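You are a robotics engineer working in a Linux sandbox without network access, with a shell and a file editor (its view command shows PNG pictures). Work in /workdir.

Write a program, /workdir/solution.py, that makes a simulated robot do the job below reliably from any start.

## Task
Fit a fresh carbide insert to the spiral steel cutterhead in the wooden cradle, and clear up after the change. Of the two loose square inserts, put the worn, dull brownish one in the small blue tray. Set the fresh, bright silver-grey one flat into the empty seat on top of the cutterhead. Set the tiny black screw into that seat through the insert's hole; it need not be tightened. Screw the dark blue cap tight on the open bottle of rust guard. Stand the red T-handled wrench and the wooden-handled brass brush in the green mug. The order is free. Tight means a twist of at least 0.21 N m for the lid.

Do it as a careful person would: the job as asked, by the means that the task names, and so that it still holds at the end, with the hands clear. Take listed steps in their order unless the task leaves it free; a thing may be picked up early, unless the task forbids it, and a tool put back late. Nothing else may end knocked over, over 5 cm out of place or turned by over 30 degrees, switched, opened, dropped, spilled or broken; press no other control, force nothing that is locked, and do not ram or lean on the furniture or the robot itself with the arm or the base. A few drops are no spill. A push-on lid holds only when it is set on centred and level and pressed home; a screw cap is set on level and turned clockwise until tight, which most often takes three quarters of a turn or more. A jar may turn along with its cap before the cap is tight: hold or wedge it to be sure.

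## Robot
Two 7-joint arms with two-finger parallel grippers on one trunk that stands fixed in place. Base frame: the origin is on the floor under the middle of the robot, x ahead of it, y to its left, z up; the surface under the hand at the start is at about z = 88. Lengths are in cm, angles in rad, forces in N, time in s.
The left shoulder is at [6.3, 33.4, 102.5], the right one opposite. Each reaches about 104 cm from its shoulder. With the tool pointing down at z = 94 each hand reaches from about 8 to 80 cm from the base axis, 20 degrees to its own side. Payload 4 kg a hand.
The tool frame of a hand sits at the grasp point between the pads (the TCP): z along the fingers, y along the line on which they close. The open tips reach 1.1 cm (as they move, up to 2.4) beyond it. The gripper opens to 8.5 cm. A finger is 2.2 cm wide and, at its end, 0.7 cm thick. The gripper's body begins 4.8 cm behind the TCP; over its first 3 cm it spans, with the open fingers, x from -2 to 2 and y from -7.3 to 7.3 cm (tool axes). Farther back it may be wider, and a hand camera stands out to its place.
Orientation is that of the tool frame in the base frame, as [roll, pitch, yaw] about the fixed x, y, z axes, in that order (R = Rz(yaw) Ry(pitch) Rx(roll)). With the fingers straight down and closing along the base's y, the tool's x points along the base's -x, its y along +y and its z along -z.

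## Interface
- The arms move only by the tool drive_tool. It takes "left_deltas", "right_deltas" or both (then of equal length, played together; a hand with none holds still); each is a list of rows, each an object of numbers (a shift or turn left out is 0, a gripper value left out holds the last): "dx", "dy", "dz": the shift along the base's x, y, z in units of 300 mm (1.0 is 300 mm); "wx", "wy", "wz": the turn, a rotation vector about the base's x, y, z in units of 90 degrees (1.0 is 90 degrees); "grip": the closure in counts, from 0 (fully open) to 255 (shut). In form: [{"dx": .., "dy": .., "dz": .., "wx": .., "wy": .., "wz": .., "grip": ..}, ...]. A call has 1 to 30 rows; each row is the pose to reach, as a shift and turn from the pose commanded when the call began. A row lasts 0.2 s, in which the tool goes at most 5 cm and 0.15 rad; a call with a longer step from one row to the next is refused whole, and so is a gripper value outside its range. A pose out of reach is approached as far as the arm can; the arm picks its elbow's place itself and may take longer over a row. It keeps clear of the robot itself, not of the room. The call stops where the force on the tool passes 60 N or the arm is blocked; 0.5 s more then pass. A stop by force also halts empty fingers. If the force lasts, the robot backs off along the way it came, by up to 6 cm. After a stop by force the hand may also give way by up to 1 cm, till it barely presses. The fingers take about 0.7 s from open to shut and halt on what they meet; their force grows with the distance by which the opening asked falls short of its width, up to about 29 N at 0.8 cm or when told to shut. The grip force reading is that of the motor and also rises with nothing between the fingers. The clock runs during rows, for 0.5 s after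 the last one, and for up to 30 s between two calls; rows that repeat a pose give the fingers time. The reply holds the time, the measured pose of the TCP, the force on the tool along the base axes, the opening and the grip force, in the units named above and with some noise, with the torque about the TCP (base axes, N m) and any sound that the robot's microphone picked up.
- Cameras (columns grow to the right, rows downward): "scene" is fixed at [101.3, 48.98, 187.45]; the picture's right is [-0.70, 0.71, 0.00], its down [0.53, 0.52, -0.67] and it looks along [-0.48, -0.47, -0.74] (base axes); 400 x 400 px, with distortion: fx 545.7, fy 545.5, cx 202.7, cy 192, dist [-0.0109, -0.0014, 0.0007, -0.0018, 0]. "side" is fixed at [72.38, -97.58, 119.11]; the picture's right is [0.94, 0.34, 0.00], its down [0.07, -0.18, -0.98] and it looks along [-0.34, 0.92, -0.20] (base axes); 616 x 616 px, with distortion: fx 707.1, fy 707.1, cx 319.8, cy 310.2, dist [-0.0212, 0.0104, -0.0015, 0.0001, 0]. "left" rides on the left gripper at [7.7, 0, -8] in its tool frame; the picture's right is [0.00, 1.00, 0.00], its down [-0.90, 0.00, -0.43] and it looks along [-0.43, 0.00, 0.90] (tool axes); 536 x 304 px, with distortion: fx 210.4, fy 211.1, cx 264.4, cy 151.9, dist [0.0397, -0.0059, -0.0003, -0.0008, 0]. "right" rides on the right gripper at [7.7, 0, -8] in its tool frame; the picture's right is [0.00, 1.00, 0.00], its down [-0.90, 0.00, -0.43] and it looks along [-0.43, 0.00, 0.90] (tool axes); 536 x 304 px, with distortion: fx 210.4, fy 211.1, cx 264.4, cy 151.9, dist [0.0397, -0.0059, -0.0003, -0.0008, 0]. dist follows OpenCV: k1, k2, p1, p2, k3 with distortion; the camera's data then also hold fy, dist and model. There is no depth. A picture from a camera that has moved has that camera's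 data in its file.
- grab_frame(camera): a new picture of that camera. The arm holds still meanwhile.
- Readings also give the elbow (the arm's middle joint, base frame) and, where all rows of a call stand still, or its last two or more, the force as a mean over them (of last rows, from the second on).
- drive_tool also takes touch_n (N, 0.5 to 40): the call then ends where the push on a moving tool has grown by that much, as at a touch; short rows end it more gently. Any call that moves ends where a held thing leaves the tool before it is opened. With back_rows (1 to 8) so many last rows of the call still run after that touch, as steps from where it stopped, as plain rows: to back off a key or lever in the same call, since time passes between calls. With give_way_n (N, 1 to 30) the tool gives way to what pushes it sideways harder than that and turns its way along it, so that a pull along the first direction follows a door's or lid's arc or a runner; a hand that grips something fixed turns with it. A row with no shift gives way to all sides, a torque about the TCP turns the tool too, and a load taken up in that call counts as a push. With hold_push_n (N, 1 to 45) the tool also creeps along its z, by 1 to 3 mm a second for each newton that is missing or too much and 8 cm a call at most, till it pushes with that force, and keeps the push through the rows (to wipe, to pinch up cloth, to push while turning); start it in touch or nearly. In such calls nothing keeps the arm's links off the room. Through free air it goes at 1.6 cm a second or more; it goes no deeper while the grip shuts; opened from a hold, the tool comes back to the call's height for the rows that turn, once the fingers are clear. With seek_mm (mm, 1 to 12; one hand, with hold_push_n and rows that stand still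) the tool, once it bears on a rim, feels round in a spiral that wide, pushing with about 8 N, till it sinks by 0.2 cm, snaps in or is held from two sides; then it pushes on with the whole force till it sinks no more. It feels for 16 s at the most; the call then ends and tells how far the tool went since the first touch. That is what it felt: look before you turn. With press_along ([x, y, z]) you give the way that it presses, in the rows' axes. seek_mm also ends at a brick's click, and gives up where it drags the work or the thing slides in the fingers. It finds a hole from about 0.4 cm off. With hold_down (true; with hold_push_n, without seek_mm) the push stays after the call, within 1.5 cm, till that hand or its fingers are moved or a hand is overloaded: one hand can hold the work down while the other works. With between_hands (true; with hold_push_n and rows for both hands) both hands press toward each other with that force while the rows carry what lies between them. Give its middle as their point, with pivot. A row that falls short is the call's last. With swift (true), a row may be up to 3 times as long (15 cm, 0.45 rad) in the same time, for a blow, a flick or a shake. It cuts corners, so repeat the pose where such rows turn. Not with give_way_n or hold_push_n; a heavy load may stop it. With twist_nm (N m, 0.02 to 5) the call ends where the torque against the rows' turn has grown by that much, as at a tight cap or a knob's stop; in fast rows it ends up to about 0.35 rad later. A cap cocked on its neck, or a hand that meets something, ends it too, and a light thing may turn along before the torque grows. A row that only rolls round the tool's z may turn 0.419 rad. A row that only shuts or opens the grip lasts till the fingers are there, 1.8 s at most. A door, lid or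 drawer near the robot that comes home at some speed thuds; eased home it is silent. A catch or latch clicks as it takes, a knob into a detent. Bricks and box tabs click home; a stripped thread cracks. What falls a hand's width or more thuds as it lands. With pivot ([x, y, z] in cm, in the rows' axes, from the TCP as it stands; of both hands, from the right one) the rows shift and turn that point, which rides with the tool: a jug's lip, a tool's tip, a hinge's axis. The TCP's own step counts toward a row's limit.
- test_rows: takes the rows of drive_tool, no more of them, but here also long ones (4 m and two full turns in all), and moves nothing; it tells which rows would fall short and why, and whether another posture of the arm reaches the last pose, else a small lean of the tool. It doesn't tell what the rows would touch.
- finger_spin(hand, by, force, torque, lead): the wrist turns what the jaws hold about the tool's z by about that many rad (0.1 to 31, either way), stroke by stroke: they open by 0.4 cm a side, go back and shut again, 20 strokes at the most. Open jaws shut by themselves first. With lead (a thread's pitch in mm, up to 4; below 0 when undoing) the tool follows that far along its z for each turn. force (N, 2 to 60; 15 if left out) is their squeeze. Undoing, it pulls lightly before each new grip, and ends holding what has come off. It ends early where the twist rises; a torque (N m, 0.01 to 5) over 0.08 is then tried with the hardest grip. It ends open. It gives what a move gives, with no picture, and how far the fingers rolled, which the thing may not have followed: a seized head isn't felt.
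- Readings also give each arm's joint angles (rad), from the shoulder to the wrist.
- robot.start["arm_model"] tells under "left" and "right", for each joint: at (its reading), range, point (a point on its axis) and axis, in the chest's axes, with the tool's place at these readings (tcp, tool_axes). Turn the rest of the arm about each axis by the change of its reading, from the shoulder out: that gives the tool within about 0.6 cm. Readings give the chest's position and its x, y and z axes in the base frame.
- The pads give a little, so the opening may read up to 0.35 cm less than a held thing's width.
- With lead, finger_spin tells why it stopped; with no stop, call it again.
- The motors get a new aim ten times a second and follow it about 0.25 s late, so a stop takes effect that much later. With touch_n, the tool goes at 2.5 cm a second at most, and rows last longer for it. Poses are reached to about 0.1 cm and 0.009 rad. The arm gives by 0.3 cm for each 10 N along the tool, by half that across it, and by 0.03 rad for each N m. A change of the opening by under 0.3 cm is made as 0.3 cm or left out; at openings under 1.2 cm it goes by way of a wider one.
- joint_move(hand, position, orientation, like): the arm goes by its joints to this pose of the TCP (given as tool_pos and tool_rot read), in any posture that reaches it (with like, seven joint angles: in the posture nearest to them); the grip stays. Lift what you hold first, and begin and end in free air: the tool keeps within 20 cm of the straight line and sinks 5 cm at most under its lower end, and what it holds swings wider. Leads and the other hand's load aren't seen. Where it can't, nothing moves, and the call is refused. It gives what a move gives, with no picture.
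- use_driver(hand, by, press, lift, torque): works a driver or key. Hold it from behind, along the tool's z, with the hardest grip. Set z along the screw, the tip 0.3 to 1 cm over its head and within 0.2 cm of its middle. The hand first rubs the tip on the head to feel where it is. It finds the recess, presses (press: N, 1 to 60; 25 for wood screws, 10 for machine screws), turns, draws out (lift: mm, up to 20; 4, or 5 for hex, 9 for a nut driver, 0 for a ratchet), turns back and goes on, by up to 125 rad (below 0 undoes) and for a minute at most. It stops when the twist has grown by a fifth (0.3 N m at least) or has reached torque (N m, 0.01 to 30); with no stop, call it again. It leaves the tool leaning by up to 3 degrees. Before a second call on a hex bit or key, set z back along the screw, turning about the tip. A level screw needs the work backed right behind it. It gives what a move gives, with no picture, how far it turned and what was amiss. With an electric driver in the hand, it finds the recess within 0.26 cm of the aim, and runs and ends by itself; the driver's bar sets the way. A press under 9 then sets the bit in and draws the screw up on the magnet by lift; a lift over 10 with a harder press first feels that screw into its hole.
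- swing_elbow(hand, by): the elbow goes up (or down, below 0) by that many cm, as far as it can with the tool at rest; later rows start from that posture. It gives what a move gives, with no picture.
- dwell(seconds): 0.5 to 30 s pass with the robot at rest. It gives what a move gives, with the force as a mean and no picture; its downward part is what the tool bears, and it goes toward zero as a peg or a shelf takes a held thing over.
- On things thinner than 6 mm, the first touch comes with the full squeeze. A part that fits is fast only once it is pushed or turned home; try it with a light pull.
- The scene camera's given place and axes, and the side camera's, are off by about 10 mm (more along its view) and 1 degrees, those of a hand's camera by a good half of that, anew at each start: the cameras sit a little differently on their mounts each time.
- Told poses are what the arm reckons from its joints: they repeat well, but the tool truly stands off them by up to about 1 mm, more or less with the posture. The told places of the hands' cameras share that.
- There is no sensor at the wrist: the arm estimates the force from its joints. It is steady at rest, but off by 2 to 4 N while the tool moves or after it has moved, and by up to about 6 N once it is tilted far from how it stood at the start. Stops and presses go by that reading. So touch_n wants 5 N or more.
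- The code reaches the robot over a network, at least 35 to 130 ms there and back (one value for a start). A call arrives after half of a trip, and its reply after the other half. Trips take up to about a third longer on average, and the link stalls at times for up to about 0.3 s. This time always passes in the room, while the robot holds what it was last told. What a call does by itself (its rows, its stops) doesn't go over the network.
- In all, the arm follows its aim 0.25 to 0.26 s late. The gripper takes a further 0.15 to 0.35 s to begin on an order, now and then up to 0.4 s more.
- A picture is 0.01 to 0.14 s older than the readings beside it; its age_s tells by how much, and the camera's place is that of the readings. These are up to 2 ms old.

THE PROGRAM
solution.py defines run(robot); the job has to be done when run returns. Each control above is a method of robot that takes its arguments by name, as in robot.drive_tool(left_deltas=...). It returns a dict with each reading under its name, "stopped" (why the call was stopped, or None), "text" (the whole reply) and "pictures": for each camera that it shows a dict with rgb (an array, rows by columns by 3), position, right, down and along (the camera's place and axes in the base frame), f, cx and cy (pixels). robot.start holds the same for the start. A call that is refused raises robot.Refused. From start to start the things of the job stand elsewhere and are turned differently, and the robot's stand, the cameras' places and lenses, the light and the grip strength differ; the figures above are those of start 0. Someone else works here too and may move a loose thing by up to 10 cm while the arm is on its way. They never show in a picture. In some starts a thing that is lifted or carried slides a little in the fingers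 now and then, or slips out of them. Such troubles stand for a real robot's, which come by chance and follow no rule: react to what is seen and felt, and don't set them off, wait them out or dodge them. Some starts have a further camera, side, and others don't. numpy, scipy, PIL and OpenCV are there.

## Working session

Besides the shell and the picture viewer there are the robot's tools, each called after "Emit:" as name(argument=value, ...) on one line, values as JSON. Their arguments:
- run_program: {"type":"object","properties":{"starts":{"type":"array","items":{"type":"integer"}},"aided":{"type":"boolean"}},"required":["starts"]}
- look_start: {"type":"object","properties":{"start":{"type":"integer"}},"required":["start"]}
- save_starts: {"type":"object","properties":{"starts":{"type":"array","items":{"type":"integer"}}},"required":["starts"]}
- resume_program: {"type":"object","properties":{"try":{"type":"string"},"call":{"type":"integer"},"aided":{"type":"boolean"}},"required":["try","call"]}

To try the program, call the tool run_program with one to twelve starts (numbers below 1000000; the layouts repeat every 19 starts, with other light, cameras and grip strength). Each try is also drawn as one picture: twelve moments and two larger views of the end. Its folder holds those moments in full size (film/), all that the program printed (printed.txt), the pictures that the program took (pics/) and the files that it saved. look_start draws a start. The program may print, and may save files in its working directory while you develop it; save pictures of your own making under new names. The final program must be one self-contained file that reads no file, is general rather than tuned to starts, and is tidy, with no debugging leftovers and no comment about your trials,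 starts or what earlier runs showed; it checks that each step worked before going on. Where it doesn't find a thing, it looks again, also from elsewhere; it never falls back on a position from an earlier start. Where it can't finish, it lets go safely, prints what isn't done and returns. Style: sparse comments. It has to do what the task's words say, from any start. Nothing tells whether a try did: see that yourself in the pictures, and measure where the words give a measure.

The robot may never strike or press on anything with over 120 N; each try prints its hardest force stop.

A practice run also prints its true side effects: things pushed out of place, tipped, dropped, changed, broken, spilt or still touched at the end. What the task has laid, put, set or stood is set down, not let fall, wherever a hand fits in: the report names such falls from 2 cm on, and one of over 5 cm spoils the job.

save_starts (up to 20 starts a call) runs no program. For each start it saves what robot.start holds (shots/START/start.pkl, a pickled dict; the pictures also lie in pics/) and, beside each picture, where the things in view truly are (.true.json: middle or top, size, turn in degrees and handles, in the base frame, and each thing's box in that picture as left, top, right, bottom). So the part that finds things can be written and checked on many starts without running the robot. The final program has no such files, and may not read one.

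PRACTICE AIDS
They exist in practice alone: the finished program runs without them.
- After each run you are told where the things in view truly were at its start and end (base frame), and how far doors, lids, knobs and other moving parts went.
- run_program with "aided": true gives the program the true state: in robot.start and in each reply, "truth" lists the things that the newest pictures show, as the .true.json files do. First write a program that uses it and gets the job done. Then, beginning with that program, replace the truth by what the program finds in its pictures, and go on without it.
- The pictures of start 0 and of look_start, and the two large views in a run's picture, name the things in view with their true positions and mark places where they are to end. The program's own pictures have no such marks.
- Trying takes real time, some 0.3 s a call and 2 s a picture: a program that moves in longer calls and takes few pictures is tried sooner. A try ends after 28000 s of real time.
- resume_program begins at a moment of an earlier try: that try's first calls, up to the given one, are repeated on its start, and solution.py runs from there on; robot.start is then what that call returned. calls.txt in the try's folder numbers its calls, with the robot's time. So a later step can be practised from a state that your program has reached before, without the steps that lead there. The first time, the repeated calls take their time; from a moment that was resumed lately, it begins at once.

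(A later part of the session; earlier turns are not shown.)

```bash
cd /workdir; cat src/e_sight.py src/f_cell.py src/x_dev.py src/y_truth.py src/z_exp.py
```

```text
TOPS = {"cap": CAP_TALL, "bottle": BOTTLE_TALL, "tray": TRAY_TALL, "mug": MUG_TALL, "seat": SEAT_HIGH,
        "worn": INSERT_THICK, "fresh": INSERT_THICK, "screw": SCREW_TALL, **{name: rod.high for name, rod in RODS.items()}}
SPECKS = ("worn", "fresh", "screw")
WHOLE_BENCH = (52.0, 0.0), (38.0, 66.0)


def looks_of(name, side=1):
    """Convex parts of a thing in its spot's frame, each with its paint: (those to scan for, those to fit)."""
    if name == "cap":
        parts = [(paint, drum(CAP_WIDE / 2 - 0.04, -CAP_TALL, 0)) for paint in ("navy", "black")]
        return parts, parts
    if name == "bottle":
        body, shoulder = drum(BOTTLE_WIDE / 2, -BOTTLE_TALL, -5.9), disc(BOTTLE_WIDE / 2, -5.9)
        return ([("navy", body), ("navy", disc(BOTTLE_WIDE / 2, -10.0))],
                [("navy", body), ("navy", np.vstack([shoulder, disc(2.3, -4.0), disc(1.17)])), ("dark", disc(1.02))])
    if name == "tray":
        parts = [("blue", brick((-4.1, 4.1), (-2.85, 2.85), (0.2 - TRAY_TALL, 0), 0.4))]
        return parts, parts
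    if name == "mug":
        wall = ("green", drum(MUG_WIDE / 2 - 0.05, 0.2 - MUG_TALL, 0))
        return [wall], [wall, ("light", disc(3.75))]
    if name == "wrench":
        parts = [("red", drum(1.0, -4, 4)[:, [0, 2, 1]] + [11, 0, 0]), ("dark", drum(0.26, 0.7, 10)[:, ::-1])]
        return parts, parts
    if name == "brush":
        stick, bristles = brick((0, 20), (-0.55, 0.55), (-0.8, 0.8), 0.3), brick((0.5, 7), (0.55, 2.0), (-0.6, 0.6)) * [1, side, 1]
        return [("tan", stick), ("edgy", bristles), ("tan", bristles)], [("tan", stick), ("tan", bristles)]
    if name == "screw":
        return [], [("dark", np.vstack([disc(SCREW_WIDE / 2 - 0.03), disc(0.2, -0.35)]))]
    helix = turn(UP * HELIX).T
    heads = [("dark", moved(disc(0.45, 3.2), (np.array([0, 1.98 * k, -2.975]), turn([0, 0.226 * k, 0]))) @ helix)
             for k in (-3, -2, -1, 1, 2, 3)]
    return [("steel", brick((-3, 3), (-7.3, 7.3), (-3.0, -2.0)) @ helix)] + heads[:5], heads


def bench_grid(window, pace):
    return np.stack(np.meshgrid(*(np.arange(c - h, c + h, pace) for c, h in zip(*window)), [0.0], indexing="ij"), -1)[:, :, 0]


def overhead(views, paint, points):
    """The sum of a paint at these points over the views, and how many of them see each point."""
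    total = count = np.zeros(points.shape[:2], np.float32)
    for view in views:
        pixels = view.project(points)
        seen = sample(view.free, pixels)
        total, count = total + seen * sample(view.paints[paint], pixels), count + seen
    return total, count


def stencil(corners, pace):
    """A kernel for the mean over a part's footprint less the mean just round it."""
    reach = int((np.abs(corners[:, :2]).max() + 2) / pace)
    fine = np.zeros((8 * reach + 4,) * 2, np.float32)
    cv2.fillConvexPoly(fine, cv2.convexHull(np.round(4 * (corners[:, 1::-1] / pace + reach) + 1.5).astype(np.int32)), 1)
    inside = cv2.resize(fine, None, fx=0.25, fy=0.25, interpolation=cv2.INTER_AREA)
    band = cv2.GaussianBlur(inside, (0, 0), min(0.7 / pace, 0.3 * math.sqrt(inside.sum()))) * (1 - inside)
    return inside / inside.sum() - band / band.sum()


def scan(views, parts, top, period, window, count, pace=0.3):
    """The places in a window of the bench where the views look most like these parts."""
    grid = bench_grid(window, pace)
    layers = []
    for paint, corners in parts:
        low, high = corners[:, 2].min(), corners[:, 2].max()
        total, seen = overhead(views, paint, grid + UP * (top + (min(low + 1.5, (low + high) / 2))))
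        layers.append((total / np.maximum(seen, 1), corners))
    yaws = np.arange(0, period, PI / 30)
    scores = np.array([np.prod([
        np.maximum(cv2.filter2D(layer, -1, stencil(corners @ turn(UP * yaw).T, pace), borderType=cv2.BORDER_CONSTANT), 0.02)
        for layer, corners in layers], axis=0) for yaw in yaws]) ** (1 / len(layers))
    merit, spots = scores.max(0), []
    for _ in range(count):
        at = np.unravel_index(merit.argmax(), merit.shape)
        spots.append(Spot(grid[at] + UP * top, yaws[scores[:, at[0], at[1]].argmax()], float(merit[at])))
        merit[np.linalg.norm(grid - grid[at], axis=-1) < 1.6] = -9
    return spots


def fitted(name, views, spot):
    """The spot with its outline laid on the views' edges, scored by how much of it is there."""
    reaches = (3, 2, 1.5) if name in ("seat", "screw") else (8, 5, 3, 2, 1.5)
    slack = (1.5, 1.5, 0, 0, 0, 0.2 if name in ("tray", "seat", *RODS) else 0)
    (p, R), share = snap(views, looks_of(name, spot.side)[1], rod_frame(spot), slack, reaches)
    return Spot(p, bearing(R[:, 0]), share, spot.side)


def handle_yaw(views, mug):
    """Where the mug's handle stands out; the spot's own yaw if the views do not tell."""
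    views = [view.without([drum(MUG_WIDE / 2 + 0.2, -MUG_TALL, 0) + mug.p]) for view in views]
    yaws, arc = mug.yaw + around(60), np.linspace(-1.2, 1.2, 11)
    points = mug.p + heading(yaws)[:, None] * (4.6 + 2.5 * np.cos(arc))[:, None] + UP * (2.4 * np.sin(arc) - 4.0)[:, None]
    total, seen = overhead(views, "green", points)
    merit = gaussian_filter1d(total.sum(1) / (seen.sum(1) + 3), 1.0, mode="wrap")
    return yaws[merit.argmax()] if merit.max() > 0.25 else mug.yaw


def examine(views, p):
    """Tell what tiny thing lies near p from the shades on rings round its middle: (name, spot)."""
    radii, angles = np.array([0.1, 0.4, 0.62, 0.88, 1.35]), around(24)
    options = []
    for top in (INSERT_THICK, SCREW_TALL):
        centres = bench_grid((p[:2], (0.66, 0.66)), 0.06).reshape(-1, 3) + UP * (p[2] - INSERT_THICK + top)
        points = centres[:, None] + (radii[:, None, None] * heading(angles)).reshape(-1, 3)
        tones, clutter, weights = [], [], []
        for view in views:
            if not sample(view.free, view.project(centres.mean(0, keepdims=True)[None])):
                continue
            pixels = view.project(points)
            free, tone = (sample(image, pixels).reshape(len(centres), len(radii), len(angles), -1)
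                          for image in (view.free, view.paints["tone"]))
            outer, clear = tone[:, -1], free[:, -1] > 0.99
            steps = np.linalg.norm((outer - np.roll(outer, 1, 1)) * clear * np.roll(clear, 1, 1) * [1, 2], axis=-1)
            ground = (outer * clear).sum(1) / (clear.sum(1) + 1e-6)
            tones.append((tone - ground[:, None, None]) * (free > 0.99))
            clutter.append(steps.mean(1) + 0.5 * ramp(np.linalg.norm((ground - [0.2, 0]) * [0.3, 1], axis=-1), 0.2, 0.5))
            weights.append(ramp(free.mean((1, 2, 3)), 0.6, 0.95) / (np.median(clutter[-1]) + 0.02) ** 2)
        if not tones:
            return None, Spot(p)
        tones, weights = np.array(tones), np.array(weights)
        weights /= weights.sum(0) + 1.0
        rings, clutter = tones.mean(3), (weights * clutter).sum(0)
        dark, cool = np.einsum("vn,vnrc->cnr", weights, rings)
        if top == SCREW_TALL:
            merit = dark[:, 0] + dark[:, 1] - dark[:, 2]
            at = merit.argmax()
            options.append((centres[at], 0.0, np.r_[dark[at, :4], cool[at, :4], clutter[at], 0, 0]))
        else:
            face = (weights * np.linalg.norm((rings[:, :, 2] - rings[:, :, 3]) * [1, 2], axis=-1)).sum(0)
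            merit = dark[:, 1] - (dark[:, 0] + dark[:, 2]) / 2 + face
            at = merit.argmax()
            corners = np.einsum("v,vac,vc,a->", weights[:, at], tones[:, at, 3], unit_rows(rings[:, at, 2] * [1, 2]) * [1, 2], np.exp(4j * angles)) / 24
            options.append((centres[at], np.angle(corners) / 4 + PI / 4, np.r_[dark[at, :4], cool[at, :4], clutter[at], face[at], abs(corners)]))
    return options


def unit_rows(a):
    return a / (np.linalg.norm(a, axis=-1, keepdims=True) + 1e-6)


class Cell:
    """The robot and what it knows of the bench."""

    def __init__(self, robot):
        self.robot, self.state = robot, dict(robot.start)
        self.arms = right, left = Arm(self, "right"), Arm(self, "left")
        right.other, left.other = left, right
        self.spots = {}
        self.shapes = {"robot": [post(np.array([-6.0, 0, 0]), 4.0, 250),
                                 *(post(arm.chain.shoulder, 6.0, arm.chain.shoulder[2] + 5) for arm in self.arms)]}

    def call(self, name, **arguments):
        reply = getattr(self.robot, name)(**arguments)
        if "time_s" in reply:
            self.state.update(reply)
        return reply

    def note(self, name, spot):
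        self.spots[name], self.shapes[name] = spot, shapes_of(name, spot)
        return spot

    def forget(self, name):
        self.spots.pop(name, None)
        self.shapes.pop(name, None)

    def distance(self, points, skip=(), only=None):
        names = [name for name in self.shapes if name not in skip and (only is None or name in only)]
        return np.min([shape(points) for name in names for shape in self.shapes[name]], axis=0)

    def sweep_bench(self, arm):
        views = []
        arm.other.park()
        for i, (x, y) in enumerate(((36, 48), (60, 38), (36, 26), (62, 16), (36, 4), (60, -4))):
            if i % 3 == 0:
                arm.grip(2.3 if i else WIDE)
            arm.go(arm.eye_pose([x, y * arm.sign, BENCH + 33], attitude(-arm.sign * PI / 2, 0.44)))
            views.append(arm.look())
        return views

    def survey(self):
        for arm in self.arms:
            arm.reset()
        self.digest({arm: self.sweep_bench(arm) for arm in self.arms[::-1]})

    def look_at(self, point, far, arm=None, unlike=()):
        """Aim a camera at point from about this far, from another side than the views in unlike; returns its arm."""
        options = []
        for each in [arm] if arm else [each for each in self.arms if not each.held]:
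            here = each.pose
            for yaw, lean in product(around(12), (0.15, 0.45, 0.8)):
                R = attitude(yaw, lean)
                gaze = R @ each.mount[1] @ unit([0, -0.15, 1])
                pose = each.eye_pose(point - gaze * far, R)
                cost = norm(pose[0] - here[0]) / 150 + norm(turn_vector(R @ here[1].T)) / 12 + 0.2 * abs(lean - 0.3)
                cost += sum(max(0.0, 0.6 - norm(unit(point - view.position) - gaze)) for view in unlike)
                ease = each.ease([pose], each.opening, each.load, want=4.0, company=bool(each.other.held))
                options.append((min(ease, 1.0) - cost, each, pose))
        options = ranked(option for option in options if option[0] > -1.5)[:8]
        if not options:
            raise Trouble("no way to look there")
        arm = options[0][1]
        arm.other.make_way()
        poses = [pose for _, each, pose in options if each is arm]
        arm.go(next((pose for pose in poses if arm.can_go(pose)), poses[0]))
        return arm

    def find(self, name):
        if name not in self.spots:
            self.search(name)
        return self.spots[name]

    def check_load(self, arm):
        """Where the held thing sits in the fingers; its loss is trouble."""
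        name = arm.held.name
        seen = self.in_hand(name, arm)
        if seen is None:
            self.lost[name] = arm.pose[0]
            arm.held, arm.load = None, NOTHING
            raise Trouble(f"the {name} slipped out")
        return seen
# ---- dev overlay: logging and picture collection
import pickle,time,traceback
LOG=open('log.txt','w')
def log(*a):
    print(*[np.round(x,2) if isinstance(x,(float,np.ndarray)) else x for x in a],file=LOG,flush=True)
DEV=dict(n=0,truth={},views=[],tag='start',cell=None)
TN={'worn':'worn carbide insert','fresh':'carbide insert','screw':'insert screw','tray':'insert tray','seat':'top insert seat_top','cap':'lid','bottle':'rust guard bottle','mug':'mug','wrench':'star wrench','brush':'brass brush'}
def note_truth(r):
    new={}
    for t in r.get('truth') or []:
        k=t['name']+('_top' if 'top' in t else '')
        if t['name'] in ('bench dog','bench chisel'): k+='%d,%d'%(round(t['centre'][0]/3),round(t['centre'][1]/3))
        new[k]=t
        o=DEV['truth'].get(k)
        if o and 'centre' in t and norm(np.subtract(o['centre'],t['centre']))>0.25 and (DEV['cell'] is None or TN.get(DEV.get('cur'))!=k):
            log('   !! moved',k,o['centre'],'->',t['centre'],'yaw',o['yaw'],t['yaw'],'tilt',t['tilt'])
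    DEV['truth'].update(new); return new
_call=Cell.call
def call(self,name,**a):
    DEV['cell']=self
    try: r=_call(self,name,**a)
    except self.robot.Refused as e:
        log('   REFUSED',name,e); raise
    DEV['n']+=1
    DEV['new']=note_truth(r)
    if 'time_s' in r:
        odd=[l[:200] for l in r['text'].split('\n') if l.strip() and (not l.startswith(('left','right','chest','time_s')) or 'reach' in l)]
        odd=[o.replace("; the commanded pose now lies on the row's line, as far along as the tool got",'').replace('the force on the tool changed by as much as was asked','touch') for o in odd]
        if odd and name!='grab_frame': log('   #',DEV['n'],name,r['time_s'],odd)
    return r
Cell.call=call
_look=Arm.look
def look(self):
    v=_look(self)
    import inspect
    fr=[f.function for f in inspect.stack()[1:6]]
    d={k:x for k,x in v.__dict__.items()}
    d['rgb']=cv2.imencode('.png',v.rgb)[1].tobytes()
    d.update(side=self.side,tag=DEV['tag'],calls=fr,truth=dict(DEV['truth']),seen=list(DEV['new']),n=DEV['n'],held=self.held.name if self.held else None,cur=DEV.get('cur'),index=len(DEV['views']))
    DEV['views'].append(d)
    return v
Arm.look=look
def st(a,tag):
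    log(' ',tag,a.side,'#%d'%DEV['n'],'t',a.cell.state['time_s'],a.pose[0],'F',a.read('ft_force'),'open',a.opening,a.squeeze)
def tell(name):
    t=DEV['truth'].get(TN[name],{}); return {k:t[k] for k in ('centre','yaw','tilt','foot_top_z') if k in t}
def wrap_log(cls,fn,after=None):
    f=getattr(cls,fn)
    def g(self,*a,**k):
        t=time.process_time()
        try: r=f(self,*a,**k)
        except Trouble as e:
            log('  TROUBLE in',fn,e); raise
        if after: after(self,r,a,time.process_time()-t)
        return r
    setattr(cls,fn,g)
def step_log(fn,nm=None):
    f=getattr(Job,fn)
    def g(self,*a):
        DEV['cur']=nm or a[0]; log('== step',DEV['cur'],'#%d'%DEV['n'],'t',self.state['time_s'])
        r=f(self,*a); log('   result',DEV['cur'],tell(DEV['cur'])); return r
    setattr(Job,fn,g)
step_log('close_bottle','cap');step_log('discard_worn','worn');step_log('fill_seat');step_log('stand')
def split_attitude(R):
    axis = np.cross(-UP, R[:, 2])
    swing = unit(axis) * math.atan2(norm(axis), -R[2, 2])
    return swing, bearing((turn(-swing) @ R)[:, 0])
def desc(pose):
    s,y=split_attitude(pose[1]); return f'{np.round(pose[0],1)} yaw {math.degrees(y):.0f} lean {math.degrees(norm(s)):.0f}'
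wrap_log(Job,'approach',lambda s,r,a,t:log('  plan',r.name,r.arm.side,float(r.score),r.direct,desc(r.pose),'cpu',t))
wrap_log(Job,'take',lambda s,r,a,t:st(r,'took'))
wrap_log(Job,'relay_spot',lambda s,r,a,t:log('  relay',r.p,math.degrees(r.yaw),'cpu',t))
wrap_log(Job,'steady_bottle',lambda s,r,a,t:(log('  hold',desc(r)),st(a[0],'holding')))
wrap_log(Job,'squeeze_lightly',lambda s,r,a,t:st(a[0],'squeezed'))
wrap_log(Arm,'feel',lambda s,r,a,t:st(s,f'feel {r}'))
wrap_log(Arm,'reset',lambda s,r,a,t:log('  reset',s.side,s.read('joint angles')))
_grip=Arm.grip
def grip(self,width,rows=1,**k):
    _grip(self,width,rows,**k)
    if rows==4 and (width<1.7 and DEV['cur']!='screw' or width<1.2): log('    squeeze',width,self.opening,self.squeeze,self.pose[0][2])
Arm.grip=grip
_route=Arm.route
def route(self,q,start,goal,*a):
    r=_route(self,q,start,goal,*a)
    if r[0]<0: log('  route merit',self.side,float(r[0]),desc(start),'->',desc(goal))
    return r
Arm.route=route
_run=run
def run(robot):
    note_truth(robot.start)
    try: _run(robot)
    except Exception:
        log(traceback.format_exc()); print(traceback.format_exc()[-600:])
    finally:
        log('end #',DEV['n'],'t',DEV['cell'].state['time_s'],'cpu',time.process_time(),'views',len(DEV['views']))
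        pickle.dump((DEV['views'],DEV['truth']),open('views.pkl','wb'))
# ---- dev overlay: perception by truth
def true_spot(name,T=None):
    T=T or DEV['truth']
    t=T.get(TN[name])
    if name=='mug' and t is None:
        t=T['mug_top']; return Spot(at_height(t['top'],BENCH+MUG_TALL),math.radians(t['yaw']))
    if t is None: return None
    c=np.array(t.get('centre',t.get('top')),float); y=math.radians(t['yaw'])
    if name in('worn','fresh'): return Spot(at_height(c,BENCH+INSERT_THICK) if c[2]<88.2 else c+UP*0.12,y)
    if name=='seat': return Spot(at_height(c+[0.04,0,0],BENCH+SEAT_HIGH),y+PI/2)
    if name=='mug':
        return Spot(at_height(c-heading(y)*1.87,BENCH+MUG_TALL),y)
    if name=='wrench': return Spot(at_height(c+heading(y+PI/2)*6,BENCH+0.97),y-PI/2)
    if name=='brush': return Spot(at_height(c+heading(y)*10-heading(y+PI/2)*0.75,BENCH+0.9),y+PI,0,-1)
    return Spot(at_height(c,t['foot_top_z'][1]),y)
def digest(self,views):
    for n in TN:
        s=true_spot(n)
        if s: self.note(n,s)
    sh=[]
    for k,t in DEV['truth'].items():
        if k in TN.values() or 'top' in t or 'cutterhead' in k or 'tilt' not in t: continue
        half=np.array(t['size'][:2])/2 if t['tilt']<45 else np.array([3.3,3.3])
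        sh.append(block(np.array(t['centre']),math.radians(t['yaw']),half,t['foot_top_z'][1]))
    self.shapes['clutter']=sh
def sight(self,name,arm):
    DEV['tag']='sight '+name; arm.look()
    if TN[name] not in DEV['new']:
        log('   (not in view)',name); self.call('grab_frame',camera='scene')
    return self.note(name,true_spot(name))
def search(self,name):
    self.call('grab_frame',camera='scene')
    for arm in self.arms: DEV['tag']='search '+name; arm.look()
    log('  search',name,tell(name))
    t=DEV['truth'][TN[name]]
    if t['foot_top_z'][0]>88.3 or t['foot_top_z'][0]<87 or (name!='brush' and t['tilt']>15): raise Trouble('lies badly')
    self.note(name,true_spot(name))
def in_hand(self,name,arm):
    DEV['tag']='hand '+name; arm.look()
    t=DEV['truth'][TN[name]]; p,R=arm.pose
    if TN[name] not in DEV['new']: log('   (held, not in view)'); self.call('grab_frame',camera='scene'); t=DEV['truth'][TN[name]]
    c=R.T@(np.array(t['centre'])-p)
    if name in RODS:
        frame=compose(invert(arm.held.pose),rod_frame(arm.held.spot))
        exp=frame[0]+frame[1]@([6,0,0] if name=='wrench' else [10,-0.75,0])
        log('  in hand',name,'off',c-exp,'tilt',t['tilt'],'open',arm.opening)
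        return frame if norm(c-exp)<2.5 else None
    log('  in hand',name,c,'tilt',t['tilt'],'open',arm.opening,arm.squeeze)
    return (c*[1,0,0],np.eye(3)) if norm(c)<3 else None
def confirm(self,name,arm):
    DEV['tag']='confirm '+name; arm.look()
    if name in RODS:
        arm.other.look()
        if in_mug(self,name) is None: raise Trouble('not in mug')
    if name=='fresh':
        self.look_at(self.spots['seat'].p,14,arm).look()
def true_frame(name):
    t=DEV['truth'][TN[name]]; c=np.array(t['centre'])
    if name=='wrench':
        out=heading(math.radians(t['yaw'])-PI/2); l=math.radians(90-t['tilt']); d=UP*math.cos(l)+out*math.sin(l); side=np.cross(UP,out)
        return c-6*d,np.array([d,side,np.cross(d,side)]).T
    return c-UP*10,np.array([UP,[0,1,0],[-1,0,0]]).T
def in_mug(self,name):
    m=self.spots['mug']; DEV['tag']='mug '+name
    self.shapes[name]=[post(m.p,4.0,BENCH+(12.5 if name=='wrench' else 21))]
    vs=[]
    vs.append(self.look_at(m.p,22 if name=='wrench' else 30,unlike=vs).look())
    t=DEV['truth'][TN[name]]; log('   in mug',name,tell(name),'mug',m.p)
    if apart(t['centre'],m.p)>4: 
        self.forget(name); return None
    f=true_frame(name); self.shapes[name]=[cloud(placed(RODS[name].balls,f))]
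    return f
for f in (digest,sight,search,in_hand,confirm,in_mug): setattr(Cell,f.__name__,f)
def resumed(robot):
    start=dict(robot.start)
    start['pictures']={s:robot.grab_frame(camera=s)['pictures'][s] for s in ('left','right')}
    r=robot.dwell(seconds=0.5); start.update({k:v for k,v in r.items() if k!='pictures'})
    class W:
        Refused=robot.Refused
        def __getattr__(s,k): return getattr(robot,k)
    w=W(); w.start=start
    j=Job(w); j.call('grab_frame',camera='scene')
    for a in j.arms: a.look()
    j.digest(None); return j
def _run(robot):
    j=resumed(robot); DEV['cur']='wrench'
    a,b=j.arms; m=j.spots['mug'].p
    def show(tag):
        DEV['tag']=tag; b.look(); t=DEV['truth']['star wrench']; f=true_frame('wrench'); out=unit(at_height(f[1][:,0],0)); h=f[0]+11*f[1][:,0]
        log(tag,tell('wrench'),'tip',float((f[0]-m)@out),f[0][2],'handle',float((h-m)@out),h[2],a.pose[0],a.read('ft_force'))
    show('start')
    out=unit(at_height(true_frame('wrench')[1][:,0],0)); side=np.cross(UP,out)
    def fr(lean,rad,z=88.85):
        d=UP*math.cos(lean)+out*math.sin(lean); return at_height(m+out*rad,z),np.array([d,side,np.cross(d,side)]).T
    g0=compose(invert(true_frame('wrench')),a.pose)
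    for lean,rad,force in ((27,-1.8,6),(27,-1.8,14),(24,-1.2,6),(24,-1.2,14),(21,-0.6,16),(26,-2.3,10),(25,-2.8,10)):
        log('--- variant',lean,rad,force)
        grip=compose(invert(true_frame('wrench')),a.pose)
        goal=compose(fr(math.radians(lean),rad),grip)
        a.line(raised(goal,1.2),2); show('above')
        a.feel(-UP*2.5,force=force); show('touch')
        a.grip(0.9,3); j.call('dwell',seconds=4); show('open')
        a.grip(1.4,3)
        p=compose(true_frame('wrench'),g0)
        a.line(p,0.5); a.grip(0); a.line(raised(p,1.2),0.5); show('regripped')
```

```bash
cd /workdir; cat src/g_job.py
```

```text
Plan = namedtuple("Plan", "score arm pose width direct name spot")
TIPS_DOWN = BENCH + 2.38
OPENINGS = {"worn": 2.3, "fresh": 2.3, "screw": 1.9, "cap": 4.6}
RELEASES = {"worn": 2.3, "fresh": 1.9, "screw": 1.5, "cap": 5.0, "wrench": 1.4, "brush": 4.5}


def rod_grasps(name, spot):
    """Ways to grip a lying tool: (TCP pose in its frame, opening, whether it can be stood up from there)."""
    def grasp(point, R, width, thick):
        corners = np.array([(x, y, fingertip(thick) - 0.4) for x in (-0.7, 0.7) for y in (-1, 1)]) * [1, width / 2 + 0.7, 1]
        low = (corners @ R[2]).min() - 0.4
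        return np.array(point) + R[:, 2] * (0.2 - RODS[name].high - low) / R[2, 2], R

    for flip in (0, PI):
        if name == "wrench":
            for (x, tilt), roll in product(((7.6, 0.68), (7.85, 0.56)), (0, 0.15, -0.15)):
                R = turn([roll, 0, 0]) @ turn([0, tilt, 0]) @ attitude(flip)
                yield grasp((x, 0, 0), R, 2.0, 0.55), 2.0, True
            for tilt in (0, -0.3, -0.6):
                yield grasp((7.0, 0, 0), turn([0, tilt, 0]) @ attitude(flip), 2.0, 0.55), 2.0, False
            for y, tilt in product((-2.4, 2.4), (0, 0.35, -0.35, 0.65, -0.65)):
                yield grasp((11, y, 0), turn([tilt, 0, 0]) @ attitude(flip + PI / 2), 3.6, 2.0), 3.6, False
        else:
            for x, tilt, roll in product((14.0, 17.5), (0.65, 0.45, 0.25, 0.0), (0, 0.22, -0.22)):
                R = turn([roll, 0, 0]) @ turn([0, tilt, 0]) @ attitude(flip)
                yield grasp((x, 0, 0), R, 2.3, 1.1), 2.3, True


class Job(Cell):
    """The steps of the job."""

    def __init__(self, robot):
        super().__init__(robot)
        self.lost = {}

    def goal_poses(self, name):
        """Tool poses at which a small thing can be set into its place."""
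        if name == "worn":
            tray = self.find("tray")
            return [(at_height(tray.p, TIPS_DOWN + 0.3), attitude(tray.yaw + a)) for a in around(8)]
        if name == "cap":
            return [(self.find("bottle").p + UP * 2, attitude(a)) for a in around(8)]
        seat = self.find("seat")
        return [(seat.p + UP * 2.6, attitude(seat.yaw + a)) for a in (PI / 2, -PI / 2)]

    def goal_pose(self, name, arm):
        skip = {"worn": "tray", "cap": "bottle"}.get(name, "seat"), name
        return best((arm.ease([pose, raised(pose, 4)], OPENINGS[name], skip=skip), pose) for pose in self.goal_poses(name))

    def plan_small(self, name, spot):
        plans, width = [], OPENINGS[name]
        for arm in self.arms:
            there = self.goal_pose(name, arm)[0]
            if name == "cap":
                there = min(there, self.holds(arm.other)[0][0])
            for yaw, lean in product(spot.yaw + around(4 if name in ("worn", "fresh") else 16), (0, 0.22, -0.22, 0.42, -0.42)):
                R = attitude(yaw, lean)
                corner = R @ [-0.6 * np.sign(lean), 0, TIPS_DOWN - BENCH - 0.5]
                pose = at_height(spot.p, BENCH + 0.5) - corner, R
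                here = arm.ease([pose, backed(pose, 3), raised(backed(pose, 3), 2.5)], width, skip=(name,))
                direct = there > -1 and not lean
                score = here + 0.5 * min(there, 1.1) if direct else min(here, 0.6) - 0.3 - 0.3 * abs(lean) - (there < -1)
                plans.append(Plan(score, arm, pose, width, direct, name, spot))
        return best(plans)

    def holds(self, arm, company=False):
        """Poses for a hand round the bottle, each with its ease, the best first."""
        bottle = self.find("bottle")
        poses = [(at_height(bottle.p, BENCH + high), attitude(yaw, PI / 2 - slant))
                 for yaw in around(24) for high, slant in ((7.5, 0.25), (7.0, 0.42))]
        return ranked((arm.ease([pose, backed(pose, 6), backed(pose, 11)], WIDE, NOTHING, ("bottle", "cap"), 3.0, company), pose)
                      for pose in poses)

    def stand_frame(self, name, balls, facing):
        """Where to stand a tool for a hand that points along facing: (room on the way down, frame)."""
        floor, ahead = at_height(self.find("mug").p, BENCH + MUG_FLOOR + 0.2), heading(facing)
        upright = np.array([UP, np.cross(-ahead, UP), -ahead]).T
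        if name == "wrench":
            return 1.0, (floor - ahead * 3.0 + upright[:, 1] * 0.8, turn(np.cross(UP, ahead) * 0.54) @ upright)
        section = balls[balls[:, 0] < 1.0]
        middle = upright @ [0, (balls[:, 1].max() + balls[:, 1].min()) / 2, 0]
        feet = (floor - middle + heading(around(18)) * np.arange(0.3, 2.2, 0.3)[:, None, None]).reshape(-1, 1, 1, 3)
        passing = feet + np.outer(np.arange(0, 12, 0.6), UP)[:, None] + section[:, :3] @ upright.T
        rooms = (self.distance(passing, only=("mug", "wrench")) - section[:, 3]).min((1, 2))
        return rooms.max(), (feet[rooms.argmax(), 0, 0], upright)

    def plan_stand(self, name, arm, grip, balls):
        """The best tool pose for standing up a tool that is held at grip (the TCP in its frame)."""
        options = []
        for facing in around(24):
            pose = compose((self.find("mug").p - UP * 8.6, np.array([UP, np.cross(UP, heading(facing)), -heading(facing)]).T), grip)
            if name == "brush" and min(arm.chain.comfort(pose), arm.chain.comfort(raised(pose, 12))) < 0:
                continue
            room, frame = self.stand_frame(name, balls, facing)
            pose = compose(frame, grip)
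            poses = [raised(pose, by) for by in (0, 4, 8, 12)] + [backed(pose, by) for by in (1.5, 3, 7)]
            ease = arm.ease(poses, RELEASES[name], skip=(name,), want=0.25 if name == "wrench" else 1.5)
            options.append((ease - 1.5 * max(0.0, 0.7 - room), pose))
        return best(options or [(-9.0, None)])

    def plan_rod(self, name, spot):
        plans = []
        for arm, (grip, width, direct) in product(self.arms, rod_grasps(name, spot)):
            pose = compose(rod_frame(spot), grip)
            ease = arm.ease([pose, backed(pose, 3), raised(backed(pose, 3), 3)], width, skip=(name,), want=1.0)
            plans.append(Plan(ease, arm, pose, width, direct, name, spot))
        plans = ranked(plans)
        options = [plans[0]._replace(score=plans[0].score - 1.5, direct=False)]
        for plan in [plan for plan in plans if plan.direct and plan.score > 0]:
            if plan.score <= best(options).score:
                break
            grip = compose(invert(rod_frame(spot)), plan.pose)
            options.append(plan._replace(score=min(plan.score, self.plan_stand(name, plan.arm, grip, rod_balls(name, spot))[0])))
            if options[-1].score > 0.8:
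                break
        return best(options)

    def plan(self, name, spot):
        return (self.plan_rod if name in RODS else self.plan_small)(name, spot)

    def approach(self, name):
        """Bring a hand close over a thing, looking again as it comes; returns the plan to grip it."""
        for _ in range(6):
            plan = self.plan(name, self.find(name))
            if plan.score < -2.2:
                break
            arm = plan.arm
            grip = compose(invert(rod_frame(plan.spot)), plan.pose)
            arm.other.park()
            arm.grip(plan.width)
            arm.go(raised(backed(plan.pose, 3), 2.5))
            for high in (3.0, 1.8):
                seen = self.sight(name, arm)
                if seen is None or apart(seen.p, plan.spot.p) > 1.2:
                    break
                seen = seen._replace(yaw=plan.spot.yaw + wrap(seen.yaw - plan.spot.yaw, SYMMETRY[name]))
                if abs(seen.yaw - plan.spot.yaw) > 0.3:
                    break
                plan = plan._replace(spot=seen, pose=compose(rod_frame(seen), grip))
                if high < 2:
                    return plan
                arm.line(backed(plan.pose, 2.0), 1.5)
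            arm.line(raised(arm.pose, 3))
        raise Trouble(f"no way to get at the {name}")

    def squeeze_lightly(self, arm, size, ask, least, **options):
        """Close on a tiny part with little force: a hard grip shoots it out."""
        floor = arm.pose[0][2]
        for _ in range(7):
            arm.grip(size + 0.4, 4, **options)
            arm.grip(ask, 4, **options)
            if least < arm.squeeze < 12 or arm.pose[0][2] > floor + 0.17:
                return
            ask += 0.02 if arm.squeeze >= 12 else -0.02

    def take(self, name):
        """Grip a thing and lift it a little; returns the plan it is held by."""
        plan = self.approach(name)
        arm, pose = plan.arm, plan.pose
        if name in ("worn", "fresh"):
            arm.settle(raised(pose, 0.5))
            arm.feel(-UP * 1.2)
            self.squeeze_lightly(arm, INSERT_SIDE - 0.05, INSERT_SIDE - 0.08, 3.0, hold_push_n=5)
        elif name == "screw":
            arm.settle(raised(pose, 0.28))
            self.squeeze_lightly(arm, SCREW_WIDE, SCREW_WIDE - 0.1, 0.8)
        else:
            arm.settle(raised(pose, 0.25 if name == "cap" else 0.1), 0.1)
            arm.grip(0.0)
        arm.held = plan._replace(pose=(at_height(pose[0], arm.pose[0][2]), pose[1]))
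        if name in RODS:
            arm.load = placed(rod_balls(name, plan.spot), compose(invert(pose), rod_frame(plan.spot)))
        self.forget(name)
        arm.line(raised(pose, 3.0), 0.5)
        self.check_load(arm)
        return arm

    def let_go(self, arm, width=None):
        arm.grip(width or RELEASES[arm.held.name], 3)
        arm.held, arm.load = None, NOTHING

    def lay_down(self, arm, spot):
        """Set the held thing on the bench as it lay before."""
        held = arm.held
        pose = compose(rod_frame(spot), compose(invert(rod_frame(held.spot)), held.pose))
        arm.go(raised(pose, 2.0))
        arm.line(raised(pose, 0.6), 0.7)
        arm.feel(-UP * 1.0)
        self.let_go(arm, held.width)
        arm.line(raised(backed(pose, 3), 2), 1.0)
        self.note(held.name, spot)

    def relay_spot(self, arm):
        """A bare place within this arm's reach from which the held thing can be taken to its goal."""
        held = arm.held
        grip = compose(invert(rod_frame(held.spot)), held.pose)
        body = rod_balls(held.name, held.spot) if held.name in RODS else np.array([[0, 0, 0.5, 2.0]])
        options = []
        for x, y, yaw in product(range(30, 72, 3), range(-45, 46, 3), around(8) if held.name in RODS else [held.spot.yaw]):
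            spot = held.spot._replace(p=np.array([x, y, held.spot.p[2]]), yaw=yaw)
            balls = placed(body, rod_frame(spot))
            room = (self.distance(balls[:, :3]) - balls[:, 3]).min()
            if room > 1.2:
                ease = arm.ease([compose(rod_frame(spot), grip)], held.width)
                if ease > 0.3:
                    options.append((min(room, 3.5) - 0.04 * apart(spot.p, held.spot.p), spot))
        for _, spot in ranked(options):
            plan = self.plan(held.name, spot)
            if plan.direct and plan.score > 0.5:
                return spot
        raise Trouble(f"no place to hand the {held.name} on")

    def fetch(self, name):
        """Take a thing in a grip that can bring it to its goal, by way of the bench if need be."""
        for _ in range(3):
            arm = self.take(name)
            if arm.held.direct:
                return arm
            self.lay_down(arm, self.relay_spot(arm))
        raise Trouble(f"no grip brings the {name} to its place")

    def hover(self, arm, target, high):
        """Carry the held thing over its goal and see the goal there."""
        name = arm.held.name
        for _ in range(4):
            before, (ease, pose) = self.find(target), self.goal_pose(name, arm)
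            if ease < -1:
                break
            arm.go(raised(pose, high))
            seen = self.sight(target, arm)
            if seen and apart(seen.p, before.p) < 1.5:
                return pose[0] + seen.p - before.p, turn(UP * wrap(seen.yaw - before.yaw, SYMMETRY[target])) @ pose[1]
        raise Trouble(f"no way to bring the {name} to the {target}")

    def discard_worn(self):
        arm = self.fetch("worn")
        pose = self.hover(arm, "tray", 4.0)
        self.check_load(arm)
        arm.line(raised(pose, 0.7), 1.0)
        arm.feel(-UP * 1.4)
        self.let_go(arm)
        arm.line(raised(pose, 4.0), 1.0)
        self.confirm("worn", arm)

    def fill_seat(self, name):
        arm = self.fetch(name)
        pose = self.hover(arm, "seat", 3.5)
        arm.line((pose[0] + UP * 3.5 - heading(self.find("seat").yaw) * 5, pose[1]), 1.5)
        self.check_load(arm)
        arm.line(raised(pose, 1.6), 1.0)
        seat, offset = self.sight("seat", arm) or self.find("seat"), self.check_load(arm)
        aim = seat.p + heading(seat.yaw) * (0.11 if name == "fresh" else 0.04) - pose[1] @ offset[0]
        above = at_height(aim, pose[0][2] + 0.55), pose[1]
        for _ in range(4):
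            arm.settle(above, 0.05)
            arm.feel(-UP * 1.2, force=5.0)
            if apart(arm.pose[0], aim) < 0.09:
                break
        self.let_go(arm)
        arm.line(raised(pose, 3.0), 0.7)
        self.confirm(name, arm)

    def steady_bottle(self, holder):
        """Close the free hand round the bottle, watched by the hand that hovers over it."""
        holder.grip(WIDE)
        for _ in range(4):
            before, poses = self.find("bottle"), [pose for ease, pose in self.holds(holder, True)[:10] if ease > -0.5]
            if not poses:
                break
            pose = next((pose for pose in poses if holder.can_go(backed(pose, 11))), poses[0])
            holder.go(backed(pose, 11))
            seen = self.sight("bottle", holder.other)
            if seen and apart(seen.p, before.p) < 1.0:
                pose = pose[0] + seen.p - before.p, pose[1]
                holder.line(pose, 1.5)
                for width in (BOTTLE_WIDE + 0.5, 0.0):
                    holder.grip(width)
                if abs(holder.opening - BOTTLE_WIDE) < 0.8:
                    return pose
                holder.grip(WIDE)
                holder.line(backed(pose, 11), 1.5)
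            self.hover(holder.other, "bottle", 7.0)
        raise Trouble("no way to hold the bottle")

    def close_bottle(self):
        arm = self.fetch("cap")
        pose = self.hover(arm, "bottle", 7.0)
        hold = self.steady_bottle(arm.other)
        bottle = self.sight("bottle", arm) or self.find("bottle")
        arm.line((bottle.p + UP * 5.5, pose[1]), 1.0)
        bottle, offset = self.sight("bottle", arm) or bottle, self.check_load(arm)
        arm.settle((at_height(bottle.p - pose[1] @ offset[0], bottle.p[2] + 3.2), pose[1]), 0.08)
        arm.feel(-UP * 2.5, 0.15)
        self.screw_on(arm)
        self.let_go(arm)
        arm.line(raised(arm.pose, 6), 1.5)
        arm.other.grip(WIDE)
        arm.other.line(backed(hold, 11), 1.5)
        self.confirm("cap", arm)

    def screw_on(self, arm):
        for _ in range(3):
            reply = self.call("finger_spin", hand=arm.side, by=8.0, force=25, torque=0.35, lead=3.0)
            if "twist" in reply["text"]:
                break

    def stand(self, name):
        arm = self.fetch(name)
        balls = rod_balls(name, arm.held.spot)
        for _ in range(4):
            grip = invert(self.check_load(arm))
            before, (ease, pose) = self.find("mug"), self.plan_stand(name, arm, grip, balls)
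            if ease < -0.3:
                break
            arm.load = placed(balls, invert(grip))
            inward = unit(at_height(compose(pose, invert(grip))[1][:, 0], 0)) * (0.9 if name == "wrench" else 0.0)
            arm.go((pose[0] + inward + UP * 12, pose[1]))
            self.look_at(before.p, 28, arm.other)
            seen = self.sight("mug", arm.other)
            if seen is None or apart(seen.p, before.p) > 1.0:
                continue
            pose = pose[0] + seen.p - before.p, pose[1]
            self.check_load(arm)
            arm.line((pose[0] + inward + UP * 11.5, pose[1]), 1.0)
            if not arm.feel(-UP * 9.5, 0.45):
                arm.line(raised(pose, 1.2), 0.5)
                arm.feel(-UP * 2.4, force=12.0 if name == "wrench" else 6.0)
                self.let_go(arm)
                arm.line(backed(pose, 7), 1.0)
                return self.confirm(name, arm)
            arm.line((pose[0] + inward + UP * 12, pose[1]), 1.5)
        raise Trouble(f"no way to stand the {name} in the mug")

    def recover(self):
        """Get the hands into free air and set down what is still held."""
        for arm in self.arms:
            if not arm.held and arm.pose[0][2] < BENCH + 22:
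                arm.grip(WIDE if arm.opening > 4.5 else max(arm.opening, 2.3))
                arm.play(sweep(arm.pose, backed(arm.pose, 11 if arm.opening > 6 else 5), 1.5))
        for arm in self.arms:
            for fresh_place in (False, True):
                if arm.held:
                    with suppress(Trouble):
                        arm.other.park()
                        self.lay_down(arm, self.relay_spot(arm) if fresh_place else arm.held.spot)

    def work(self):
        steps = {"cap": self.close_bottle, "worn": self.discard_worn, "fresh": lambda: self.fill_seat("fresh"),
                 "screw": lambda: self.fill_seat("screw"), "wrench": lambda: self.stand("wrench"),
                 "brush": lambda: self.stand("brush")}
        self.survey()
        done = set()
        for name, step in steps.items():
            for _ in range(3):
                if name in done or name == "screw" and "fresh" not in done:
                    continue
                try:
                    step()
                    done.add(name)
                except Trouble as trouble:
                    print(trouble)
                    self.recover()
        for arm in self.arms:
            arm.park()
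        return [name for name in steps if name not in done]


def run(robot):
    left = Job(robot).work()
    print(f"not done: {', '.join(left)}" if left else "all done")
```

```bash
cd /workdir/tools; cat dev.py c3.py d1.py d2.py d3.py g2.py ls.py sh.py build.sh lg.sh
```

```text
import sys,pickle,glob,os,time
import numpy as np,cv2
np.set_printoptions(precision=3,suppress=True,linewidth=220)
for f in sorted(glob.glob('/workdir/src/[a-w]_*.py')):
    exec(compile(open(f).read(),f,'exec'))
def mkview(d):
    v=View.__new__(View); v.__dict__.update(d)
    if isinstance(v.rgb,bytes): v.rgb=cv2.imdecode(np.frombuffer(v.rgb,np.uint8),1)
    return v
def load(run):
    out,truth=pickle.load(open(f'/workdir/runs/{run}/views.pkl','rb'))
    return [mkview(d) for d in out],truth
def save(name,ims,cols=None,rgb=True):
    if not isinstance(ims,list): ims=[ims]
    ims=[np.dstack([i]*3) if i.ndim==2 else i for i in ims]
    ims=[np.clip(i,0,255).astype(np.uint8) for i in ims]
    cols=cols or len(ims)
    H=max(i.shape[0] for i in ims);W=max(i.shape[1] for i in ims)
    ims=[cv2.copyMakeBorder(i,0,H-i.shape[0],0,W-i.shape[1],0) for i in ims]
    while len(ims)%cols: ims.append(np.zeros_like(ims[0]))
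    o=np.vstack([np.hstack(ims[i:i+cols]) for i in range(0,len(ims),cols)])
    cv2.imwrite(f'/workdir/view/{name}.png',o[:,:,::-1] if rgb else o)
def zoom(i,s): return cv2.resize(i,None,fx=s,fy=s,interpolation=cv2.INTER_CUBIC)
def label(i,t,y=12):
    i=np.ascontiguousarray(i); cv2.putText(i,str(t),(2,y),0,0.42,(255,255,0),1); return i
RUNS=['018_start0']+[f'019_start{i}' for i in range(1,7)]+[f'020_start{i}' for i in (5,6,7,8,9,17)]+[f'022_start{i}' for i in (10,11,12)]+[f'025_start{i}' for i in (13,14,15,16,18,23,24,29)]
from scipy.optimize import least_squares
TN={'worn':'worn carbide insert','fresh':'carbide insert','screw':'insert screw','tray':'insert tray','seat':'top insert seat_top','cap':'lid','bottle':'rust guard bottle','mug':'mug','wrench':'star wrench','brush':'brass brush'}
_src=open('/workdir/src/y_truth.py').read(); exec(_src[:_src.index('def digest')])
def wood_of(V):
    px=np.vstack([v.shades()[:190:3,150:390:3].reshape(-1,3) for v in V])
    return np.median(px[px[:,0]>np.median(px[:,0])-0.15],0)
def loadc(run):
    M=pickle.load(open('/workdir/tools/mounts.pkl','rb')); V,T=load(run)
    W={s:wood_of([v for v in V[:12] if v.side==s]) for s in ('left','right')}
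    last={}
    for v in V:
        v.adopt(M[run,v.side] if (run,v.side) in M else compose(invert(v.tool),(v.position,v.axes)),W[v.side])
        if not hasattr(v,'screens'): v.screens=hand_screens(v.opening,v.tool)
    return V,T
def crop(v,p,half=1.6,n=96,img=None):
    a=np.linspace(-half,half,n);X,Y=np.meshgrid(a,a,indexing='ij')
    uv=v.project(np.dstack([p[0]-X,p[1]-Y,0*X+p[2]])).astype(np.float32)
    return cv2.remap(v.rgb if img is None else img,uv[...,0],uv[...,1],cv2.INTER_CUBIC)
def inview(v,p,m=8):
    u=v.project(p); return m<u[0]<536-m and m<u[1]<304-m
from c1 import *
out={}
for r in RUNS:
    vs,tr=load(r)
    for side in ('left','right'):
        V=[v for v in vs[:12] if v.side==side]
        m0=mount_of(V[0]); w=toolview(V[0],m0)
        g=np.max([v.rgb.mean(2) for v in V[:3]],0).astype(np.float32)
        w.paints={'dark':-g/100}; w.free=np.ones(g.shape,np.float32)
        E=[('dark',e) for e in finger_edges(w.opening)]
        fr,s=snap([w],E[:6],(np.zeros(3),np.eye(3)),(1,1,1,0,0,0),(24,20,16,10,6,4))
        fr,s=snap([w],E,fr,(3,3,3,.05,.05,.05),(3,2,1.5,1.5,1.5))
        out[r,side]=compose(invert(fr),m0)
        if s<0.97: print(r,side,s)
pickle.dump(out,open('mounts.pkl','wb'))
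from dev import *
names=sys.argv[1].split(',')
for n in names:
  A=[];B=[]
  for r in RUNS:
    if r[:3]=='020' and r[-1] in '56' and len(r)==10: continue
    V,T=loadc(r); S=V[:12]
    t=time.time(); tr=true_spot(n,V[11].truth); out=[]
    per=PI if n=='seat' else SYMMETRY[n] if n!='mug' else 1e-6
    for side in (-1,1) if n=='brush' else (1,):
        for s in scan(S,looks_of(n,side)[0],BENCH+TOPS[n],per,WHOLE_BENCH,4):
            f=fitted(n,S,s._replace(side=side))
            out.append((s.score*f.score,s,f))
    out=ranked(out); _,s,f=out[0]
    if n=='mug': f=f._replace(yaw=handle_yaw(S,f)); per=2*PI
    A.append((s.score,f.score,apart(f.p,tr.p),abs(np.degrees(wrap(f.yaw-tr.yaw,per))),time.time()-t))
    if A[-1][2]>0.45 or A[-1][3]>8: print('  ',r,n,np.round(A[-1],2))
    o=[x for x in out if apart(x[2].p,tr.p)>2 or x[2].side!=tr.side]
    if o: B.append((o[0][1].score,o[0][2].score,o[0][0]/out[0][0]))
  A=np.array(A);B=np.array(B or [[0,0,0]]); print(n,'min',A.min(0),'med',np.median(A,0),'max',A.max(0),'false max',B.max(0))
from dev import *
OUT=[]
SQ=[('edgy',disc(0.8))]
def test(r,S,truth,window,count,tag):
    tr={n:true_spot(n,truth) for n in SPECKS}
    C=scan(S,SQ,BENCH+INSERT_THICK,1e-6,window,count)
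    for k,c in enumerate(C):
        e=examine(S,c.p); near=[n for n in tr if apart(tr[n].p,c.p)<1.1]
        if e[0] is None: continue
        n=near[0] if near else 'false'; j=int(n=='screw')
        OUT.append(dict(r=r,tag=tag,i=S[0].index,n=n,k=k,c=c.score,I=e[0][2],S=e[1][2],p=c.p,err=apart(e[j][0],tr[n].p) if near else 0,yaw=abs(np.degrees(wrap(e[0][1]-tr[n].yaw,PI/2))) if near and not j else 0))
for r in RUNS[int(sys.argv[1])::2]:
    V,T=loadc(r)
    test(r,V[:12],V[11].truth,WHOLE_BENCH,30,'survey')
    for v in V:
        n=v.tag[6:]
        if v.tag[:5]=='sight' and n in SPECKS and TN[n] in v.seen: test(r,[v],v.truth,(true_spot(n,v.truth).p[:2]+[.13,.07],(10,10)),8,'close')
pickle.dump(OUT,open(f'feat{sys.argv[1]}.pkl','wb'))
from dev import *
O=pickle.load(open('feat0.pkl','rb'))+pickle.load(open('feat1.pkl','rb'))
np.set_printoptions(precision=2)
for tag in ('survey','close'):
    for n in ('worn','fresh','screw','false'):
        L=[o for o in O if o['tag']==tag and o['n']==n]
        for key in ('I','S'):
            if (key=='S')!=(n=='screw') and n!='false': continue
            a=np.array([np.r_[o[key],o['k'],o['err'],o['yaw']] for o in L]); print(tag,n,key,len(a))
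            for q in (0,50,100) if n!='false' else (5,50,95): print('   ',np.percentile(a,q,axis=0))
from dev import *
def overlay(v,parts,fr,size=260,gam=0.7):
    O=[v.outline(c@fr[1].T+fr[0]) for _,c in parts]
    U=[v.project(p) for p,n in O]; A=np.vstack(U); A=A[(A[:,0]>0)&(A[:,0]<536)&(A[:,1]>0)&(A[:,1]<304)]
    if len(A)<5: return None
    c=(A.min(0)+A.max(0))/2; h=(A.max(0)-A.min(0)).max()/2+7; s=size/(2*h)
    M=np.array([[s,0,size/2-s*c[0]],[0,s,size/2-s*c[1]]])
    im=cv2.warpAffine(v.rgb,M,(size,size),flags=cv2.INTER_CUBIC); im=(255*(im/255.)**gam).astype(np.uint8)
    for k,u in enumerate(U):
        for q in u: cv2.circle(im,tuple(np.round((M@[*q,1])*16).astype(int)),12,[(255,255,0),(0,255,255),(255,0,255)][k%3],-1,cv2.LINE_AA,4)
    return im
if __name__=='__main__':
    ims=[]
    V,T=loadc(sys.argv[1])
    for n in sys.argv[2:]:
        row=[]
        for v in V[::-1]:
            tr=v.truth if v.index>11 else V[11].truth
            if v.index>11 and v.tag not in('sight '+n,'mug wrench' if n=='mug' else ''): continue
            s=true_spot(n,tr); fr=rod_frame(s); parts=looks_of(n,s.side)
            c=np.vstack([p for _,p in parts]).mean(0)@fr[1].T+fr[0]
            if inview(v,c,15) and v.free[tuple(v.project(c).astype(int)[::-1])]: row.append(label(overlay(v,parts,fr,300),v.index))
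        ims+=row[:6]+[np.zeros((300,300,3))]*(6-len(row))
    save('a',ims,6)
from dev import *
V,T=load(sys.argv[1])
for v in V: print(v.index,v.side,v.tag,v.calls[:3],v.held,v.tool[0],round(v.opening,2))
from dev import *
V,T=load(sys.argv[1]); idx=[int(a) for a in sys.argv[3:]]
save('a',[label(V[i].rgb.copy(),f'{i} {V[i].side} {V[i].tag}') for i in idx],int(sys.argv[2]))
#!/bin/bash
# build.sh [overlay files...]
cd /workdir; cat src/[a-w]_*.py "$@" > solution.py; python3 -m py_compile solution.py && wc -l solution.py
#!/bin/bash
# lg.sh RUN : short logs
for d in /workdir/runs/$1*; do echo "## $(basename $d)"; grep -E "${2:-TROUBLE|moved|result|REFUSED|route merit|Error|left the tool|finger_spin|relay|search|reach|^end|passed|blocked}" $d/log.txt | sed "s/'centre': //; s/'foot_top_z'/z/; s/'//g" | cut -c1-${3:-170}; done
```

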